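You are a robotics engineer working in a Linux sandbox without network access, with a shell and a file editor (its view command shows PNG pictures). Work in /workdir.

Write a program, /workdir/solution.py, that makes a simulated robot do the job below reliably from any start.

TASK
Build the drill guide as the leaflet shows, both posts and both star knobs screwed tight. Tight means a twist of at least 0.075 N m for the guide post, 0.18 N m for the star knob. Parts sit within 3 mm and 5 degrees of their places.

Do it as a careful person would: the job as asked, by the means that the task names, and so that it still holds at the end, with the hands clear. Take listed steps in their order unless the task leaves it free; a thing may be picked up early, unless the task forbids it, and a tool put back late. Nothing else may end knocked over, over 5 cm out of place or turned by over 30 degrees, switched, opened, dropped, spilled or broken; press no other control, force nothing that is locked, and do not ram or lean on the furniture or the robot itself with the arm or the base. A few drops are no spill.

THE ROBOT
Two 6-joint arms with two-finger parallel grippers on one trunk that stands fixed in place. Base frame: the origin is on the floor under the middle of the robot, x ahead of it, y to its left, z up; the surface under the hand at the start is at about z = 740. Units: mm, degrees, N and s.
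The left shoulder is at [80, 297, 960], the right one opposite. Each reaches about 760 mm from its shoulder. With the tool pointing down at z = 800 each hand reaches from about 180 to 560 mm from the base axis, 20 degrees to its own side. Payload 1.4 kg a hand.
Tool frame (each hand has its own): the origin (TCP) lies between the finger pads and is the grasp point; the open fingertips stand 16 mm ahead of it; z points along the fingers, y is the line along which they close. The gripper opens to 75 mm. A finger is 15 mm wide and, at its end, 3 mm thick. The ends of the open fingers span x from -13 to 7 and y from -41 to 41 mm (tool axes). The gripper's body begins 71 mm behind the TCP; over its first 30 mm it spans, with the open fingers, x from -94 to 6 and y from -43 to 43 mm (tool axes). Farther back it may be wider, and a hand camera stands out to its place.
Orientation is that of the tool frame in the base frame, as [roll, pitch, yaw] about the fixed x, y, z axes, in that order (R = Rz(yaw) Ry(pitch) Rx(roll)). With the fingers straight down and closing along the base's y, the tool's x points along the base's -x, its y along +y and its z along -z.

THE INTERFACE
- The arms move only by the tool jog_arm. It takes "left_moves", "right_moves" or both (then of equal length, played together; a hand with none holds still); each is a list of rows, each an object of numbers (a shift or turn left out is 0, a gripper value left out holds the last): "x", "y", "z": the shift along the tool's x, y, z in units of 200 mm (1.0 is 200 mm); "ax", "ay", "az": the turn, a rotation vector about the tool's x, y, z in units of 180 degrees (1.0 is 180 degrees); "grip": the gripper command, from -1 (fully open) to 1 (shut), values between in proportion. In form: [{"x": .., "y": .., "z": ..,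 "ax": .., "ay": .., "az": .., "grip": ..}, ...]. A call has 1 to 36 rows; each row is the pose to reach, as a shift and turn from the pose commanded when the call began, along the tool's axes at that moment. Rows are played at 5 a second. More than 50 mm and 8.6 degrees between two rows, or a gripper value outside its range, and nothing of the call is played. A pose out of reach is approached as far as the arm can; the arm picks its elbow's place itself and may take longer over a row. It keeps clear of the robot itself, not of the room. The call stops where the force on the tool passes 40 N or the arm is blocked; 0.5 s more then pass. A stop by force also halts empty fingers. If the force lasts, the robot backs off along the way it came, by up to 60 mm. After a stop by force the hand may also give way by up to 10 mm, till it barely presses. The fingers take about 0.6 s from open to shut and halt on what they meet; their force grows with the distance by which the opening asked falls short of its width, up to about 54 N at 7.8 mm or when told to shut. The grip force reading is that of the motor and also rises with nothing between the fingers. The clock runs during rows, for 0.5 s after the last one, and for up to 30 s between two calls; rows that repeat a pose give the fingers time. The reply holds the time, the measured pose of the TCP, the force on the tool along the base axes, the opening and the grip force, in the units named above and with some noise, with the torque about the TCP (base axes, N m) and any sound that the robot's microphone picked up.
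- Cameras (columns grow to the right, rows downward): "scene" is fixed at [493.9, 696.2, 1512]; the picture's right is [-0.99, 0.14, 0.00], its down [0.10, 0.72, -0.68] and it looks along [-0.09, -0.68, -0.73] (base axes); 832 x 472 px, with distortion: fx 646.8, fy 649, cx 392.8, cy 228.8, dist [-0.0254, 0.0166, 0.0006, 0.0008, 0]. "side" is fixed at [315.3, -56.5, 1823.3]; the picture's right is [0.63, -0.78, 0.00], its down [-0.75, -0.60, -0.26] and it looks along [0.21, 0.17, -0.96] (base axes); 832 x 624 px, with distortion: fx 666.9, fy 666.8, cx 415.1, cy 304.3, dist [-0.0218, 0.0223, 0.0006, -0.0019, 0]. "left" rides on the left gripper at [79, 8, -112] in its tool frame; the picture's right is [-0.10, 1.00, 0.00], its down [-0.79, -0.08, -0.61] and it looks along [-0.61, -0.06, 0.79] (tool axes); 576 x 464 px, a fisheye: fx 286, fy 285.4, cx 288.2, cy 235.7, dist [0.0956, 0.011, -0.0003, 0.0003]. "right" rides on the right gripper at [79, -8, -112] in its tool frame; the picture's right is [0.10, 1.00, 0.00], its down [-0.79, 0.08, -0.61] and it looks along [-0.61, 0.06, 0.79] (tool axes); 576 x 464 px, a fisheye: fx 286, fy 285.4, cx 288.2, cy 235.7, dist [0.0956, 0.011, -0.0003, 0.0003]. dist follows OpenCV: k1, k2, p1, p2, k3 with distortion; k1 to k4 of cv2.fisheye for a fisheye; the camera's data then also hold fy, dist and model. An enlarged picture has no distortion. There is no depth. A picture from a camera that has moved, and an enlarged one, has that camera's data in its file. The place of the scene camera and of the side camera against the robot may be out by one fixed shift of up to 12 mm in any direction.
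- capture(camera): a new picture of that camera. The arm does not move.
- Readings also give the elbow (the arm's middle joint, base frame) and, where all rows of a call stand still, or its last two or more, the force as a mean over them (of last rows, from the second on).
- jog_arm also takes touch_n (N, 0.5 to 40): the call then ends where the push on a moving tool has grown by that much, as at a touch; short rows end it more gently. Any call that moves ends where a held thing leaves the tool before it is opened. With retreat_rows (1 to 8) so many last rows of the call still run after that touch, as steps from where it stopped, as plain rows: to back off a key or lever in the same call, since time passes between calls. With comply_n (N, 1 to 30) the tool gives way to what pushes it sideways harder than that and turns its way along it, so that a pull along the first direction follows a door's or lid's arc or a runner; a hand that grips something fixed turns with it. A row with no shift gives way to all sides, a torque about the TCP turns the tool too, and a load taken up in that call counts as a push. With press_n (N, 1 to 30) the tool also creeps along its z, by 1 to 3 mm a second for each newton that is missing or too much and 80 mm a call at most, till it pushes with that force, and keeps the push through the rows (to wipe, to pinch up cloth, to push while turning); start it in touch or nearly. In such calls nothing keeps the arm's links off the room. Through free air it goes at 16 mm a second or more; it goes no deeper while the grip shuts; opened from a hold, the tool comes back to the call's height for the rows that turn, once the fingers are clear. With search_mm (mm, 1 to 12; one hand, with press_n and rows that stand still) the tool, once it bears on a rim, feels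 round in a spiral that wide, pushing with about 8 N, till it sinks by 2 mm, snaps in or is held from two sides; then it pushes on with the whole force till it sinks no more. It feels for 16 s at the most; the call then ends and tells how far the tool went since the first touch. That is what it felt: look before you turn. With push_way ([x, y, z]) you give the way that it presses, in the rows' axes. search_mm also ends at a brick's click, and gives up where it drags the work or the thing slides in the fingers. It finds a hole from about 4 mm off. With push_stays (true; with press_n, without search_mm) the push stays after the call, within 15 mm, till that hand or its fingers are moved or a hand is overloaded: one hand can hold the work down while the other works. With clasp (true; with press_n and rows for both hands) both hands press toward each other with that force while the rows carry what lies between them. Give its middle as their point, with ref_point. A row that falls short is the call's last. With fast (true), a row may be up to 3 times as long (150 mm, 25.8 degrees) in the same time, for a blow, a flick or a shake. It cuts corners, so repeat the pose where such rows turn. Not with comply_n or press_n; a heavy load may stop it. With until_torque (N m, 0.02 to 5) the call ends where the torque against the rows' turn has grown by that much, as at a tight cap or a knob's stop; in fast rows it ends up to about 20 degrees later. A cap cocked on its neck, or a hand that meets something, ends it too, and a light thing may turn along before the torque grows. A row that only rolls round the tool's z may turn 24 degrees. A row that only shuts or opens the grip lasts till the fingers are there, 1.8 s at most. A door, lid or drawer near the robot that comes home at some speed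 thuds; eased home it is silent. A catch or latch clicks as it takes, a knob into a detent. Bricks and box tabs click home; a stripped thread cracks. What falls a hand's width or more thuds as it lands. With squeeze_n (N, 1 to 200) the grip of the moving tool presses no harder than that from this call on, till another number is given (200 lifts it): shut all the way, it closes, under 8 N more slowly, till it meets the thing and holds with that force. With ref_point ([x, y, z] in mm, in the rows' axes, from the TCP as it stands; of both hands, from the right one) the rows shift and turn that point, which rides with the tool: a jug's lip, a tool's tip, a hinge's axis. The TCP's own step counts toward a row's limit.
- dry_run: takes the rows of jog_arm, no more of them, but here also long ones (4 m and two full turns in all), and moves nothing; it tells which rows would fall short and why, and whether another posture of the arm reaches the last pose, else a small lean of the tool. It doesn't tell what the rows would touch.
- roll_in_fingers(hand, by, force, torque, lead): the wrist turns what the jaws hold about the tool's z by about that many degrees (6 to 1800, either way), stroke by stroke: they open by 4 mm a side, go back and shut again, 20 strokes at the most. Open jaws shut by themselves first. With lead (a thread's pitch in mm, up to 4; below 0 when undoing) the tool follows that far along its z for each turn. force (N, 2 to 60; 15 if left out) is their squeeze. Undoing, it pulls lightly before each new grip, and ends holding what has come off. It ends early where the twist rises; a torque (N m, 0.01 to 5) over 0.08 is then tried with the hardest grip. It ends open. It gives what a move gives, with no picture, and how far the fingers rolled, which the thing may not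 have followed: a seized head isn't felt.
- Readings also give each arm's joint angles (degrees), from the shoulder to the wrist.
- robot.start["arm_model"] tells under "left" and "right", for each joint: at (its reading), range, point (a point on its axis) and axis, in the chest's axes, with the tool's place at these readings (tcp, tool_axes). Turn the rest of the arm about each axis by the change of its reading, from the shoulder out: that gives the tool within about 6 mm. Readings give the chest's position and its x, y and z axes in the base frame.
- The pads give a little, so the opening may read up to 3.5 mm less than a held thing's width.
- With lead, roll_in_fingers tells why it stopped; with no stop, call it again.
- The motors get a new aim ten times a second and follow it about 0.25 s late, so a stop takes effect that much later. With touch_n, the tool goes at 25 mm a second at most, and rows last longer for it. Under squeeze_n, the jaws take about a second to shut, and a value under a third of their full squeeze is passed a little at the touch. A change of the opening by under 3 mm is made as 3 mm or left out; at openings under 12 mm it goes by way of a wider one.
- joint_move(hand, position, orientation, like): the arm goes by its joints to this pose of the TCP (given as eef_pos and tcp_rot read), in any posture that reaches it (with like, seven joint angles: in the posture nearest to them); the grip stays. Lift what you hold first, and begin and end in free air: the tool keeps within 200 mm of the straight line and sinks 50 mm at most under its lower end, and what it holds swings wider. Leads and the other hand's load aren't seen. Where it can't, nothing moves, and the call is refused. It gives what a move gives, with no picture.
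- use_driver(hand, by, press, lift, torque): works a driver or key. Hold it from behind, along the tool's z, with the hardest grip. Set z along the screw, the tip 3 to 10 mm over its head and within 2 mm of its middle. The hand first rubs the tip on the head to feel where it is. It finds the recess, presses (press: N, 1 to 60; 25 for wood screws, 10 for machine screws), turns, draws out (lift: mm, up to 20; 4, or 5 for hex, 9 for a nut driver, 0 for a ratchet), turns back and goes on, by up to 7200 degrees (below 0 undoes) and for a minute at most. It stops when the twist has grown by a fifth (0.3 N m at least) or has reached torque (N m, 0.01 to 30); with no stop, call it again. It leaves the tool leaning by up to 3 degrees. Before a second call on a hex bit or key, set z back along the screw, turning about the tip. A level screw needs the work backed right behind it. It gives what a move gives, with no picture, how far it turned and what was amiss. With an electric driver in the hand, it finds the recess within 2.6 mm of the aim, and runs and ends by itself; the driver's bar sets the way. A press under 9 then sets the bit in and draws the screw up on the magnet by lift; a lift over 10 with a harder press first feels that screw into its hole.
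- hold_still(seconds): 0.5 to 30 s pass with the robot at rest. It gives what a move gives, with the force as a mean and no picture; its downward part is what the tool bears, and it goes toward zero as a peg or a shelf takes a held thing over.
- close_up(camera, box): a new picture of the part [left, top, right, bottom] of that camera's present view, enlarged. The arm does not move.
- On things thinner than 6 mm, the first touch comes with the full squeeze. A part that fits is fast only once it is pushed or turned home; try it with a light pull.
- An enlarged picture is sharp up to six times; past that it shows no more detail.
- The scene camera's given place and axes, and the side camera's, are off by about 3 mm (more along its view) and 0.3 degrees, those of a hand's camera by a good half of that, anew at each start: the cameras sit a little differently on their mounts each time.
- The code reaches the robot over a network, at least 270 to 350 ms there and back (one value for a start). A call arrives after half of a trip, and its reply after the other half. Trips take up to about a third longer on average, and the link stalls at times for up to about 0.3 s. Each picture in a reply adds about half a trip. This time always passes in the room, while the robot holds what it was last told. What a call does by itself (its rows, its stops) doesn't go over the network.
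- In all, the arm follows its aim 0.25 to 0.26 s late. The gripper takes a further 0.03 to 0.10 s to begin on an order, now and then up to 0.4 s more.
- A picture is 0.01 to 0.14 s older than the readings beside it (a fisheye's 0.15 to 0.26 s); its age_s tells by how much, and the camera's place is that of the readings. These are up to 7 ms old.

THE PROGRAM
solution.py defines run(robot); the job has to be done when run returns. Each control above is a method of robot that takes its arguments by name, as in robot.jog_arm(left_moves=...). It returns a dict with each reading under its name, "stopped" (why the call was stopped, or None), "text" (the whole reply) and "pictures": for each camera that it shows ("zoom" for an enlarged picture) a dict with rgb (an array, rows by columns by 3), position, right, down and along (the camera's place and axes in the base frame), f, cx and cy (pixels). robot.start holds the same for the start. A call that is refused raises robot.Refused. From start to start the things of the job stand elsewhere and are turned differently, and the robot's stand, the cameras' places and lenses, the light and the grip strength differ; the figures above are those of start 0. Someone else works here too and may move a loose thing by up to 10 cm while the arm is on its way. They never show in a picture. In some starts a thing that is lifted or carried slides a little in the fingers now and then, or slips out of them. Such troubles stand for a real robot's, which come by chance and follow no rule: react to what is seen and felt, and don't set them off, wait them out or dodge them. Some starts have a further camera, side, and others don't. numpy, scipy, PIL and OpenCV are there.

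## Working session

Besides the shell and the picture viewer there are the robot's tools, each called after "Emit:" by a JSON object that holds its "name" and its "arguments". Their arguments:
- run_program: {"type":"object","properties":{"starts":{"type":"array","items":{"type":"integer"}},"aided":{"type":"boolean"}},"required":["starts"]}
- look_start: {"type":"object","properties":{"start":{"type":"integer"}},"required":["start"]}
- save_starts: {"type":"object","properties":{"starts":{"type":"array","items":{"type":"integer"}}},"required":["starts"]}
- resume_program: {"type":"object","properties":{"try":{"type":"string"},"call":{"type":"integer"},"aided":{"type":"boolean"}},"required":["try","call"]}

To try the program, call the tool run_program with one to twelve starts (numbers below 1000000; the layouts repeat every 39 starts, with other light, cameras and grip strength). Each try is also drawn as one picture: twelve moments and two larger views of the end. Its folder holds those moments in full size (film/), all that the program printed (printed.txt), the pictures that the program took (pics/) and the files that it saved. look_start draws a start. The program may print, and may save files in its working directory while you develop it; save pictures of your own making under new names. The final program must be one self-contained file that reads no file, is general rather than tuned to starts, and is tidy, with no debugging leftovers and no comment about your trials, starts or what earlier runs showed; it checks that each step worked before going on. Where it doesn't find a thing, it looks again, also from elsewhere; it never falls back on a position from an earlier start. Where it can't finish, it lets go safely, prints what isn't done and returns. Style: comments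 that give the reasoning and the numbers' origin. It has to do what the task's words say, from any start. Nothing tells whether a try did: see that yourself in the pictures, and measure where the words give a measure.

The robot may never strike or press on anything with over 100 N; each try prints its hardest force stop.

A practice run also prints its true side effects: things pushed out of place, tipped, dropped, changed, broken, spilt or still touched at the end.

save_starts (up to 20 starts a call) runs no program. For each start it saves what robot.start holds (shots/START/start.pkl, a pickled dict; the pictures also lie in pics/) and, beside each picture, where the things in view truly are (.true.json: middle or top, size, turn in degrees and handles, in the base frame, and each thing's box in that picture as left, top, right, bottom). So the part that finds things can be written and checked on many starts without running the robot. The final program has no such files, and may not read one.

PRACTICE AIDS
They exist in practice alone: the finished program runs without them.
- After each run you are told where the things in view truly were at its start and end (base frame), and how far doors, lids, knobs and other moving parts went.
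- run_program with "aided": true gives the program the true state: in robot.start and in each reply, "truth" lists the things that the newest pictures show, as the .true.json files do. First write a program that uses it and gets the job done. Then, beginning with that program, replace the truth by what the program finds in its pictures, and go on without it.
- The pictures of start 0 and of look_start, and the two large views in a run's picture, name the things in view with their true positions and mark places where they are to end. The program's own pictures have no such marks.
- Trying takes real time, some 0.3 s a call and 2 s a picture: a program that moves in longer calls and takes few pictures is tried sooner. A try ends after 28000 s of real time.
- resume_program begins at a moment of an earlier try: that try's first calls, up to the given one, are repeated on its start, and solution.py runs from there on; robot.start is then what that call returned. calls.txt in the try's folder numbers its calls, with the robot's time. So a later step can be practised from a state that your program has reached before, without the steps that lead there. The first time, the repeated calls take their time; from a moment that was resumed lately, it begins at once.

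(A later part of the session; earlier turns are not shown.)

```bash
cd /workdir; ls; wc -l src/*.py; cat /tmp/t18.py
```

```text
build.sh
dev
ed.py
lay.py
lg.sh
lv.sh
mont.py
pics
runs
shots
solution.py
src
src_v1
src_v2
src_v3
src_v4
src_v5
src_v6
src_v7
st.sh
start0
   430 src/a_geometry.py
   613 src/b_vision.py
   334 src/c_motion.py
   386 src/d_finding.py
   540 src/e_hands.py
   181 src/f_job.py
  2484 total
import sys; sys.path.insert(0,'/workdir/dev')
from lab import *
import time,re,copy
# pairs: last full lookout picture before a likenesses line, and the across view after it
def cases():
    for d in sorted(glob.glob('/workdir/runs/033_start*')):
        L=open(d+'/log.txt').read().split('\n'); run=os.path.basename(d); seen=set()
        for i,l in enumerate(L):
            if 'likenesses' in l and len(l)>90:
                n=int(l.split()[0]); tr=re.search(r'true (\[.*?\]) \[.*?\] (\d+)',L[i+2]+L[i+1]+L[i+3])
                vs=[k for k in range(i,len(L)) if 'viewpoint' in L[k]]
                if not tr or tr.group(0) in seen or not vs: continue
                seen.add(tr.group(0))
                m=[x for x in L[vs[0]:vs[0]+12] if 'post believed' in x]
                if not m or tr.group(1) not in m[0]: continue
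                full=[f for f in sorted(glob.glob(d+'/ov/*')) if int(os.path.basename(f)[:4])<n and cv2.imread(f).shape[1]==576 and int(os.path.basename(f)[:4])>n-9]
                if full: yield run,os.path.basename(full[-1])[:6],'%04d'%int(m[0].split()[0]),tr.group(1),tr.group(2)
C=list(cases()); tiles=[]
for run,o1,o2,tc,tt in C:
    side='left' if o1[5]=='l' else 'right'
    c,a,v=scene(run,find(run,o1),side,loose=0.1); b=copy.copy(a); b.solids=lambda:[]; c.arms=[a,b]; c.__class__=Job; c.tell=lambda t:None
    a.table_tint=np.median(v.tint[60:200,160:420],(0,1)); pk=[]; c.note=lambda *x:pk.append(x[1:]) if 'peak' in x[0] else None
    c.in_reach=lambda p:p[...,0]<720
    G=list(c.post_guesses(v,[])); true=np.array([float(x) for x in tc.strip('[]').split()])
    print(run[-2:],o1,tt,'%.2f'%pk[0][2],v.rgb.shape,end=' ')
    if not G: print(); continue
    g=min(G,key=lambda g:norm(apply(g[0][1],[0,0,90])-true)); t=c.enter('post',g[0][1],[])[0]; c.fit(v,[t],0.3); T=t.pose; eye=a.camera.pose[:3,3]; s1=t.support
    f2=find(run,o2); side=os.path.basename(glob.glob(f'/workdir/runs/{run}/ov/{o2}*')[0])[5]
    c,a,v=scene(run,f2,'left' if side=='l' else 'right',loose=0.3); b=copy.copy(a); b.solids=lambda:[]; c.arms=[a,b]; c.__class__=Job; c.tell=c.park=lambda t:None
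    t=Thing(c.belief,'post',None,T,np.zeros(6)); t.eye=eye; c.things=[t]; c.watch_from_aside=lambda h,*x:h is a; c.picture=lambda *x:v
    S=[]; c.note=lambda *x:S.append(x[1]) if 'liken' in x[0] else E.append(x[1:]) if 'ends' in x[0] else None; E=[]
    t0=time.time(); c.look_across(t); 
    print('%.2f'%s1,'%.2f %.2f'%(max(S[0]),max(S[-1])),*[e.round(2) for e in (E or [[]])[0]],'lean %.0f'%lean(t.pose),(t.middle-true).round(0),'%.0fs'%(time.time()-t0))
    im=((v.rgb/255.)**.7*255).astype(np.uint8).copy(); P=v.pixels_of(apply(t.pose,[(0,0,z) for z in (0,POST_FOOT,POST_SHOULDER,POST_LENGTH)]))
    for p,col in zip(P,((255,0,0),(255,0,0),(0,255,0),(0,255,0))): cv2.line(im,(int(p[0]),int(p[1])-18),(int(p[0]),int(p[1])+18),col,1)
    y=int(np.clip(P[:,1].mean()-90,0,len(im)-180)); tiles.append(cv2.resize(im[y:y+180],(400,130)))
tiles+=[tiles[0]*0]*(-len(tiles)%3)
cv2.imwrite('/workdir/pics/m.png',np.vstack([np.hstack(tiles[i:i+3]) for i in range(0,len(tiles),3)])[...,::-1])
```

View /workdir/pics/m.png

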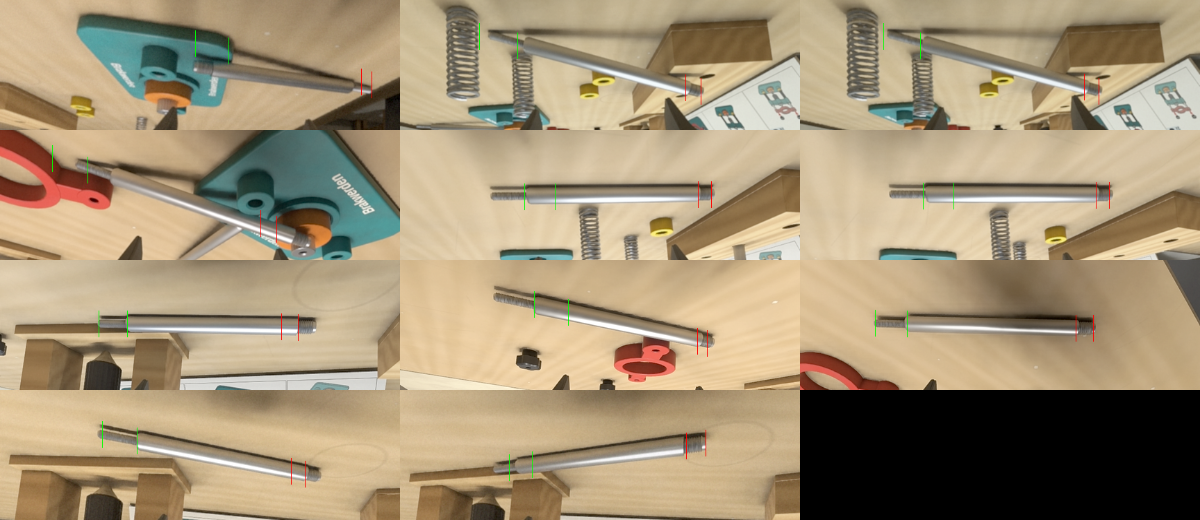

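```bash
cd /workdir; cat src/d_finding.py
```

```text
# ---------------------------------------------------------------------------------------------
# Finding the things on the table
# ---------------------------------------------------------------------------------------------

COUNTS = {"base": 1, "carriage": 1, "yoke": 1, "insert": 1, "seat": 2, "knob": 2, "spring": 2,
          "rack": 1, "bush": 1, "post": 2}
RACK_SLOTS = (("post", 0, 6), ("post", -65, 6), ("bush", 60, 14))   # x along the rack, and z
REST_HEIGHT = 14.0      # of the carriage's lowest point, as it lies on its rest
# The tilts at which a part may come to lie after a fall: leaning on something, on its side, upside
# down. Springs and the yoke are the same either way up.
FALLEN = {"base": [], "carriage": [90], "yoke": [], "insert": [25, 90, 155, 180], "seat": [25, 90, 155, 180],
          "knob": [55, 90, 180], "spring": [90], "bush": [80, 180], "post": [90]}
LYING = {kind: tilt for kind, tilts in FALLEN.items() for tilt in tilts if abs(tilt - 90) < 20}
FLOORS = {"base": PLATE, "rack": 34.0}      # the heights of the flat tops that a part may fall on
Fallen = collections.namedtuple("Fallen", "kind near radius")      # and where it is likely to lie
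SURE = 0.5              # chance likenesses seldom get a support this high
CELL = 3.0              # mm between the points of a grid over the table
GRID = np.stack(np.meshgrid(np.arange(101, 860, CELL), np.arange(-630, 630, CELL), TABLE), 3)[:, :, 0]
REACH = 720.0           # beyond this from both shoulders nothing can be picked up

# Poses to look from: x, y (to the hand's own side), azimuth and tilt. The camera sees from about
# the tilt to 40 degrees beyond it, so the first two cover the table's near and far half.
LOOKOUTS = ((360, 215, 0, 8), (450, 200, 0, 26), (400, 60, -20, 15), (400, 400, 0, 15),
            (290, 250, 0, 0), (480, 60, -25, 30), (480, 380, 20, 30))
LOOKOUT_HEIGHT = 1030.0     # 85 mm over the finished guide


class Finder(Cell):
    def in_reach(self, points):
        far = np.min([norm((points - arm.shoulder)[..., :2]) for arm in self.arms], 0)
        return (far < REACH) & (points[..., 0] > 120)

    def loose(self, kind):
        """The things of that kind that are neither built in nor held."""
        return [t for t in self.of_kind(kind) if not t.fitted and t.parent not in self.arms]

    def all_found(self, kind):
        return len(self.of_kind(kind)) == COUNTS[kind] and all(t.proof > SURE for t in self.loose(kind))

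    def unexplained(self, view, points, seen, but=()):
        """Which of the points show neither the robot nor a thing that is surely there, but for those named."""
        arm, eye = view.arm, view.arm.camera.pose[:3, 3]
        known = [(t.shape, t.pose) for t in self.things if t not in but
                 and (t in seen or t.root.proof > SURE or t.parent in seen + self.arms or t.kind == "rest")]
        return ~(hidden(points, eye, arm.solids()[:3], 3) | hidden(points, eye, known, 4)
                 | hidden(points, eye, self.other(arm).solids(), 25))

    def amid_table(self, view, patch, seen):
        """Whether mostly table shows round a patch of the picture. Round the leaflet's drawings it
        doesn't: the table keeps its tint within 0.12 even in shadow, and paper is 0.18 or more off."""
        inner, outer = (cv2.dilate(np.uint8(patch), np.ones((size, size))) for size in (5, 15))
        ring = np.argwhere(outer > inner)
        ring = ring[self.unexplained(view, view.on_level(ring[:, ::-1], TABLE), seen)]
        return (norm(view.tint[tuple(ring.T)] - view.arm.table_tint) < 0.15).sum() >= 0.5 * len(ring)

    def blob_guesses(self, view, mask, kinds, seen, fallen):
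        """Takes the largest unexplained patch that has the size of one of these kinds out of the
        mask, and returns each kind that it might be, with its pose."""
        # What has fallen may lie on the base or on the rack, unless it is of the base's own colour.
        stands = [t for t in self.things if t.kind in FLOORS and fallen and fallen.kind in kinds and "base" not in kinds]
        mask[rows, columns] = self.unexplained(view, view.on_level(np.c_[columns, rows], TABLE), seen, stands)
        count, labels = cv2.connectedComponents(cv2.morphologyEx(np.uint8(mask), cv2.MORPH_CLOSE, np.ones((3, 3))))
        sizes = np.bincount(labels.ravel())
        for label in sorted((i for i in range(1, count) if sizes[i] > 20), key=lambda i: -sizes[i]):
            blob, guesses = np.argwhere(labels == label)[:, ::-1], []
            centre = view.on_level([blob.mean(0)], TABLE)
            floor = max([0] + [FLOORS[t.kind] for t in stands if t.shape.distance(
                apply(inv(t.pose), view.on_level([blob.mean(0)], TABLE + FLOORS[t.kind] + 8) - 10 * UP)) < 0])
            for kind in kinds:
                shape, postures = SHAPES[kind], [(0, 0)] * (kind != "bush" and not floor)
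                if fallen and kind == fallen.kind and norm((centre[0] - fallen.near)[:2]) < fallen.radius:
                    postures += [(0, 3)] + [
                        (turn, tilt) for tilt in FALLEN[kind] for turn in range(0, 360, 30 if tilt < 180 else 360)
                        if turn % 180 == 90 or kind != "spring"]
                for turn, tilt in postures:
                    raised = shift(z=floor + REST_HEIGHT * (kind == "carriage" and not tilt))
                    level = apply(raised @ shape.resting(UP, 0, tilt), shape.coloured)[:, 2].mean()
                    spots = view.on_level(blob, level)[:, :2]
                    longest = np.linalg.eigh(np.cov(spots.T))[1][:, 1]
                    T = raised @ shape.resting(spots.mean(0), heading(longest) + turn, tilt)
                    area = ConvexHull(view.pixels_of(apply(T, shape.coloured))).volume
                    if self.in_reach(T[:3, 3]) and 0.2 < len(blob) / area < 1.7:
                        guesses.append((kind, T))
            # The carriage is raised, and may show against the leaflet.
            if guesses and ("carriage" in kinds or self.amid_table(view, labels == label, seen)):
                mask[labels == label] = False
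                return guesses
        return []

    def laid_flat(self, view, image, height, seen, but=()):
        """The image as if it showed the grid at that height over the table, and where that is unexplained."""
        points = GRID.reshape(-1, 3) + height * UP
        pixels = view.pixels_of(points)
        usable = view.within(pixels, 8)
        usable[usable] = self.unexplained(view, points[usable], seen, but)
        flat = cv2.remap(image, np.float32(pixels).reshape(len(GRID), -1, 2), None, cv2.INTER_LINEAR)
        return flat, usable.reshape(GRID.shape[:2])

    def peaks(self, scores, least, apart):
        """The three best places of the grid, each with the index of its best score."""
        best = scores.max(0) * self.in_reach(GRID)
        for _ in range(3):
            at = np.unravel_index(best.argmax(), best.shape)
            self.note("  peak", GRID[at], scores.argmax(0)[at], best[at])  # DBG
            if best[at] > least:
                yield GRID[at], scores.argmax(0)[at]
            best[norm(GRID - GRID[at]) < apart] = 0

    def post_guesses(self, view, seen):
        """A fallen post may lie across other things, so it is sought as a straight grey streak with
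        other hues 12 mm to either side."""
        low = [t for t in self.things if t.middle[2] < TABLE + 33 and t.kind != "post"]
        tint, usable = self.laid_flat(view, view.tint - view.arm.table_tint, 10, seen, low)
        grey, scores = usable & (tint[..., 1] > 0.05) & (np.abs(tint[..., 0]) < 0.3), []
        for turn in range(0, 180, 3):
            along, across = spun(turn)[:2, :2].T
            flanks = [cv2.warpAffine(tint, np.c_[np.eye(2), side / CELL * across], tint.shape[1::-1]) for side in (-12, 12)]
            contrast = np.minimum(*(norm(tint - flank) for flank in flanks))
            line = cv2.line(np.zeros((57, 57), np.float32), *np.round(28 + np.outer([-28, 28], along)).astype(int).tolist(), 1.0)
            scores.append(cv2.filter2D(np.float32(grey * contrast / (contrast + 0.1)), -1, line / line.sum()))
        for point, i in self.peaks(np.array(scores), 0.25, 70):
            yield [("post", shift(z=4) @ SHAPES["post"].resting(point, 3 * i + turn, 90)) for turn in (-90, 90)]

    def rack_guesses(self, view, seen):
        """The rack is of the table's own colour, so it is sought by its outline: the picture is laid
        flat at the heights of its top and its foot, and a rectangle is slid over both."""
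        length, width, height = 2 * SHAPES["rack"].bounds[1]
        half, slopes = 36, []
        for z in (height, 0):
            flat, usable = self.laid_flat(view, view.log.mean(2), z, seen)
            slopes.append([cv2.Sobel(flat, -1, *order) / 8 * usable for order in ((1, 0), (0, 1))])
        scores = np.zeros((45, *GRID.shape[:2]))
        for i, (turn, sides) in itertools.product(range(45), ((0, (length, width)), (90, (width, length)))):
            T, lines = spun(4 * i + turn), np.zeros((2 * half + 1,) * 2, np.float32)
            for side in (-1, 1):
                ends = apply(T, np.c_[np.array([(-1, side), (1, side)]) * sides / 2, [0, 0]])
                cv2.line(lines, *np.round(ends[:, :2] / CELL + half).astype(int).tolist(), 1.0)
            lines *= sides[0] / (length + width) / lines.sum()
            for weight, (gx, gy) in zip((1, 0.5), slopes):
                clear = (np.abs(gx * T[0, 1] + gy * T[1, 1]) - np.abs(gx * T[0, 0] + gy * T[1, 0])).clip(0)
                scores[i] += weight * cv2.filter2D(np.float32(clear / (clear + 0.03)), -1, lines)
        for point, i in self.peaks(scores * (GRID[..., 0] > 260), 0.25, 15):
            yield [("rack", shift(*point) @ spun(4 * i + turn)) for turn in (0, 180)]

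    def enter(self, kind, T, seen):
        """Lists a thing at a rough pose: as a known one that was near there, as the least sure one if
        all of its kind are known already, and else as a new one. Returns it and what stands in it."""
        sigma = spread(100, 0.1, 0.05, {"rack": 3, "knob": 15}.get(kind, 8) * bool(SHAPES[kind].period))
        if lean(T) > 1:     # it has fallen, and may lie on something
            sigma = spread(100, 4, 3, 3 if kind == "post" else 10)
        near = [t for t in self.loose(kind) if t not in seen and norm(t.pose[:3, 3] - T[:3, 3]) < 25]
        if near or len(self.of_kind(kind)) == COUNTS[kind]:
            thing = min(near or self.loose(kind), key=lambda t: t.proof)
            thing.proof *= not near
            flipped = kind == "base" and thing.pose[:3, 0] @ T[:3, 0] < 0
            thing.put(None, T @ spun(180 * flipped), np.zeros(6))
        else:
            thing = Thing(self.belief, kind, None, T, np.zeros(6))
            self.things = self.things + [thing] + [
                Thing(self.belief, part, thing, shift(x, 0, z), spread(0.7, 0.3, 1.5 * (part == "post"), 0))
                for part, x, z in RACK_SLOTS if kind == "rack"]
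        thing.loosen(sigma)
        return [thing] + [t for t in self.things if t.parent is thing]

    def choose(self, view, part, poses, sigma):
        """Gives a fallen part the one of these poses that the view fits best, if it fits any. Sigma has
        the errors of each in its columns, in the room's axes."""
        def support(T):
            part.put(None, T, adjoint(inv(T) @ shift(*apply(T, part.shape.bounds[0]))) @ sigma)
            return part.support if self.fit(view, [part]) else 0

        supports = []
        for T in poses:
            with self.belief.trial():
                supports.append(support(T))
        self.note("  likenesses", supports)  # DBG
        return any(supports) and support(poses[np.argmax(supports)]) > 0

    def identify(self, arm, guesses, seen):
        """Tries the guesses in one enlarged picture. Enters the best and returns it, if it matches."""
        points = [apply(T, SHAPES[kind].skin) for kind, T in guesses]
        points += [apply(T, [(-65, 0, POST_LENGTH)]) for kind, T in guesses if kind == "rack"]
        view = self.picture(arm, np.vstack(points), 15)
        best, things = (0, None), self.things
        for kind, T in guesses:
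            # With more freedom a fallen thing fits a little better, and only a dropped one is likely to lie.
            dropped = len(self.of_kind(kind)) < COUNTS[kind]
            handicap = 0.05 * (lean(T) > 1) + 0.15 * (lean(T) > 1 and not dropped)
            with self.belief.trial():
                group = self.enter(kind, T, seen)
                least = max(0.42, group[0].proof + 0.08)
                found = self.fit(view, group if kind == "rack" else group[:1], 0.3)
                support = sum(t.support for t in found) / (len(group) if kind == "rack" else 1)
                self.note("  try", kind, T[:2, 3], "%.0f %.2f" % (lean(T), support))  # DBG
                if group[0] in found and support - handicap > max(least, best[0]):
                    # Small things also fit the lettering on the base, but for their colour.
                    fit = Fit(view, group[0], functools.partial(self.blockers, arm, group[0]))
                    self.note("    painted %.2f" % fit.colour_share(("black", "steel")))  # DBG
                    if lean(T) < 1 or fit.colour_share(("black", "steel")) > 0.33:
                        best = support - handicap, (kind, T)
            self.things = things
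        if best[1] is None:
            return []
        kind, T = best[1]
        group = self.enter(kind, T, seen)
        self.fit(view, group, 0.3)
        if group[0].lies and kind != "post":     # it looks much the same end for end
            view = self.picture(arm, apply(group[0].pose, group[0].shape.skin), 30)
            self.choose(view, group[0], [group[0].pose, group[0].end_for_end], np.diag(spread(4, 3, 2, 2)))
        [self.tell(t) for t in group]  # DBG
        if kind == "carriage" and lean(T) < 1:
            for rest in self.of_kind("rest"):
                self.forget(rest)
            self.things = self.things + [
                Thing(self.belief, "rest", None, shift(z=-REST_HEIGHT) @ group[0].pose, np.zeros(6))]
        return group

    def scan(self, arm, fallen=None):
        """Looks over the table: checks the known things, and enters new and moved ones. What may have
        fallen is also sought lying."""
        view = self.picture(arm)
        if arm.table_tint is None:
            # From a lookout, the middle of the picture's upper half is nearly all table.
            arm.table_tint = np.median(view.tint[60:200, 160:420], (0, 1))
        standing = [t for t in self.things if t.kind != "rest" and t.parent not in self.arms]
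        seen = self.fit(view, sorted(standing, key=lambda t: (t.kind != "base", t.parent is not None)))
        for thing in standing:
            # Before a doubtful thing is sought elsewhere, its own place gets a closer look.
            if (thing.proof < SURE and not thing.fitted and view.within(view.pixels_of([thing.middle]), 20)[0]
                    and not hidden(thing.middle[None], arm.camera.pose[:3, 3], arm.solids()[:3])[0]):
                seen += self.look(arm, [thing], border=20, doubts=(4,))

        def seek(*kinds):
            mask = view.painted(SHAPES[kinds[0]].colour)
            for _ in range(6):
                wanted = [kind for kind in kinds if not self.all_found(kind)]
                guesses = wanted and self.blob_guesses(view, mask, wanted, seen, fallen)
                if not guesses:
                    break
                seen.extend(self.identify(arm, guesses, seen))

        # The base comes first: its outline also tells how the camera truly stands to the table.
        seek("base", "carriage")
        for kind in ("yoke", "insert", "seat"):
            seek(kind)
        if all(rack.missed and len(self.family(rack)) > 1 for rack in self.of_kind("rack")):
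            for guesses in self.rack_guesses(view, seen):
                seen += self.identify(arm, guesses, seen)
                if any(t.kind == "rack" for t in seen):
                    break
        seek("knob", "spring")
        if fallen and fallen.kind == "post":
            for guesses in self.post_guesses(view, seen):
                if not self.all_found("post"):
                    seen += self.identify(arm, guesses, seen)
        elif fallen and SHAPES[fallen.kind].colour == "steel":
            seek(fallen.kind)

    def lookouts(self):
        """The arms and poses to look over the table from."""
        for x, y, azimuth, tilt in LOOKOUTS:
            for arm in self.arms[::-1]:
                side = np.sign(arm.shoulder[1])
                yield arm, tool_pose((x, y * side, LOOKOUT_HEIGHT), azimuth * side, tilt)

    def park(self, arm):
        """Takes the hand out of the other's way, high up at its own side."""
        side = np.sign(arm.shoulder[1])
        T = tool_pose((330, 400 * side, LOOKOUT_HEIGHT), 20 * side, 10)
        if norm(arm.pose[:3, 3] - T[:3, 3]) > 30:
            self.travel(arm, T)

    def go_looking(self, arm, T):
        """Goes to a lookout; False if there is no room."""
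        q = arm.posture(T, 0)
        if q is None or self.room(arm, q, alone=True) < 25:
            return False
        with contextlib.suppress(Blocked):
            if self.room(arm, q) < 30:
                self.park(self.other(arm))
            self.travel(arm, T, None if arm.held else 75)
            return True
        return False

    def watch_from_aside(self, helper, points, things, keep_off, line=None):
        """Brings the free hand's camera to see the points from across a line: by default that of the other
        hand's view, whose shapes at work are keep_off. False, with the hand parked, if there is no such place."""
        middle = points.mean(0)
        line = unit((middle - self.other(helper).camera.pose[:3, 3] if line is None else line) * [1, 1, 0])
        solids = self.other(helper).solids() + self.fixtures
        solids += [(t.shape, t.pose) for t in self.things if t not in things]
        rated = []
        for azimuth, dip, far in itertools.product(range(-120, 121, 12), (15, 25, 38, 52), (220, 275, 330, 390)):
            way = apply(spun(azimuth), [np.cos(dip * DEG), 0, -np.sin(dip * DEG)])
            # The points are to appear 20 degrees above the picture's middle, clear of the fingers.
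            T = tool_pose((0, 0, 0), azimuth, 90 - dip - 18)
            T = shift(*(middle - far * way - apply(T, helper.mount[:3, 3]))) @ T
            q = helper.posture(T)
            if q is not None and q[2] < 148 * DEG:      # folded farther, the arm meets the trunk
                across = abs(cross(line, unit(way * [1, 1, 0]))[2])
                rated.append((min(across, 0.95) - abs(dip - 25) / 150 - far / 600 - 0.05 * abs(q[5])
                              - hidden(points, middle - far * way, solids).mean(), T, q))
        blocked = []
        for _, T, q in sorted(rated, key=lambda r: -r[0]):
            if (len(blocked) < 5 and all(norm(q - other) > 25 * DEG for other in blocked)
                    and self.room(helper, q, 75) > 25 and clearance(helper.solids(q, 75), keep_off, 45) >= 45):
                with contextlib.suppress(Blocked):
                    self.travel(helper, T, 75, persist=False)
                    self.note("viewpoint", _, q / DEG)  # DBG
                    return True
                blocked.append(q)
        self.note("no viewpoint")  # DBG
        self.park(helper)
        return False

    def find_ends(self, view, post):
        """The outline tells little of a post's place along its axis. But along it the picture changes just
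        at the ends and at the two shoulders, where the dull threads meet the bright shaft."""
        runs, axis = np.arange(-170, 170, 0.5), post.pose[:3, 2]
        across = unit(cross(axis, view.arm.camera.pose[:3, 3] - post.middle))
        points = post.middle + runs[:, None] * axis + np.linspace(-2, 2, 5)[:, None, None] * across
        pixels = np.float32(view.pixels_of(points.reshape(-1, 3))).reshape(5, -1, 2)
        lines = cv2.remap(view.log, pixels, None, cv2.INTER_LINEAR, borderMode=cv2.BORDER_REPLICATE)
        change = norm(gaussian_filter1d(lines, 3, axis=1, order=1)).mean(0)
        change /= change + 0.015
        marks = np.array([0, POST_FOOT, POST_SHOULDER, POST_LENGTH]) - POST_LENGTH / 2
        rated = [(np.interp(run + scale * marks, runs, change).mean()
                  - change[np.abs(runs - run - scale * marks[1:3].mean()) < 60].mean(), run, scale)
                 for run in range(-70, 71) for size in np.linspace(0.94, 1.06, 9) for scale in (-size, size)]
        _, run, scale = max(rated)
        self.note("  ends", np.array(max(rated)), np.array(max(r for r in rated if r[2] * scale < 0)))  # DBG
        return shift(*(run * axis)) @ (post.pose if scale > 0 else post.end_for_end)

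    def look_across(self, post):
        """From above, a fallen post tells only the plane that it shares with the eye: it may lean on something,
        by up to 20 degrees, and its ends are hard to tell. A look from its side shows both."""
        ray, line = unit(post.eye - post.middle), post.pose[:3, 2]
        sigma = np.c_[np.r_[15 * ray, 0, 0, 0], np.r_[0, 0, 0, 10.5 * DEG * unit(cross(line, ray))],
                      np.r_[6 * line, 0, 0, 0], np.diag(spread(1.5, 1, 0.5, 0.5))]
        poses = [shift(*(8 * ray + run * line)) @ post.pose for run in (-40, -20, 0, 20, 40)]
        points = post.middle + 10 * UP + np.linspace(-120, 120, 25)[:, None] * line
        for arm in sorted(self.arms, key=lambda a: norm(a.shoulder - post.middle)):
            self.park(self.other(arm))
            if self.watch_from_aside(arm, points, [post], [], line):
                view = self.picture(arm, points, 35)
                self.fit(view, [t for t in self.things if t.kind in FLOORS])
                if self.choose(view, post, poses, sigma):
                    self.choose(view, post, [self.find_ends(view, post)], np.diag(spread(1.5, 1.5, 1, 1)))
                    self.tell(post)  # DBG
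                    return

    def survey(self):
        """Finds all things, from as many lookouts as it takes."""
        for i, (arm, T) in enumerate(self.lookouts()):
            if i >= 4 and all(self.all_found(kind) for kind in COUNTS if kind != "rack"):
                break
            if self.go_looking(arm, T):
                if arm.table_tint is None:
                    self.calibrate(arm)
                self.scan(arm)

    def search(self, kind, near):
        """Looks for all loose things of that kind from one lookout after another, the nearest first."""
        def distance(lookout):
            """With some chance in it, so that a search that is repeated gets other views."""
            return norm(apply(lookout[1], (-100, 0, 260))[:2] - near[:2]) + self.random.uniform(0, 80)

        # A fallen part that was missed may fit the same wrong pose again, so it is sought afresh.
        for thing in self.loose(kind):
            if thing.lies and not thing.proof:
                self.forget(thing)
        for i, (arm, T) in enumerate(sorted(self.lookouts(), key=distance)):
            if self.go_looking(arm, T):
                self.scan(arm, Fallen(kind, near, 250 + 50 * i))
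            if self.all_found(kind):
                break
        if all(thing.proof < SURE / 2 for thing in self.loose(kind)):
            raise Failed("the %s is nowhere to be seen" % kind)
        for thing in self.loose(kind):
            if thing.proof < SURE / 2:
                self.forget(thing)
            elif thing.lies and kind == "post":
                self.look_across(thing)
```

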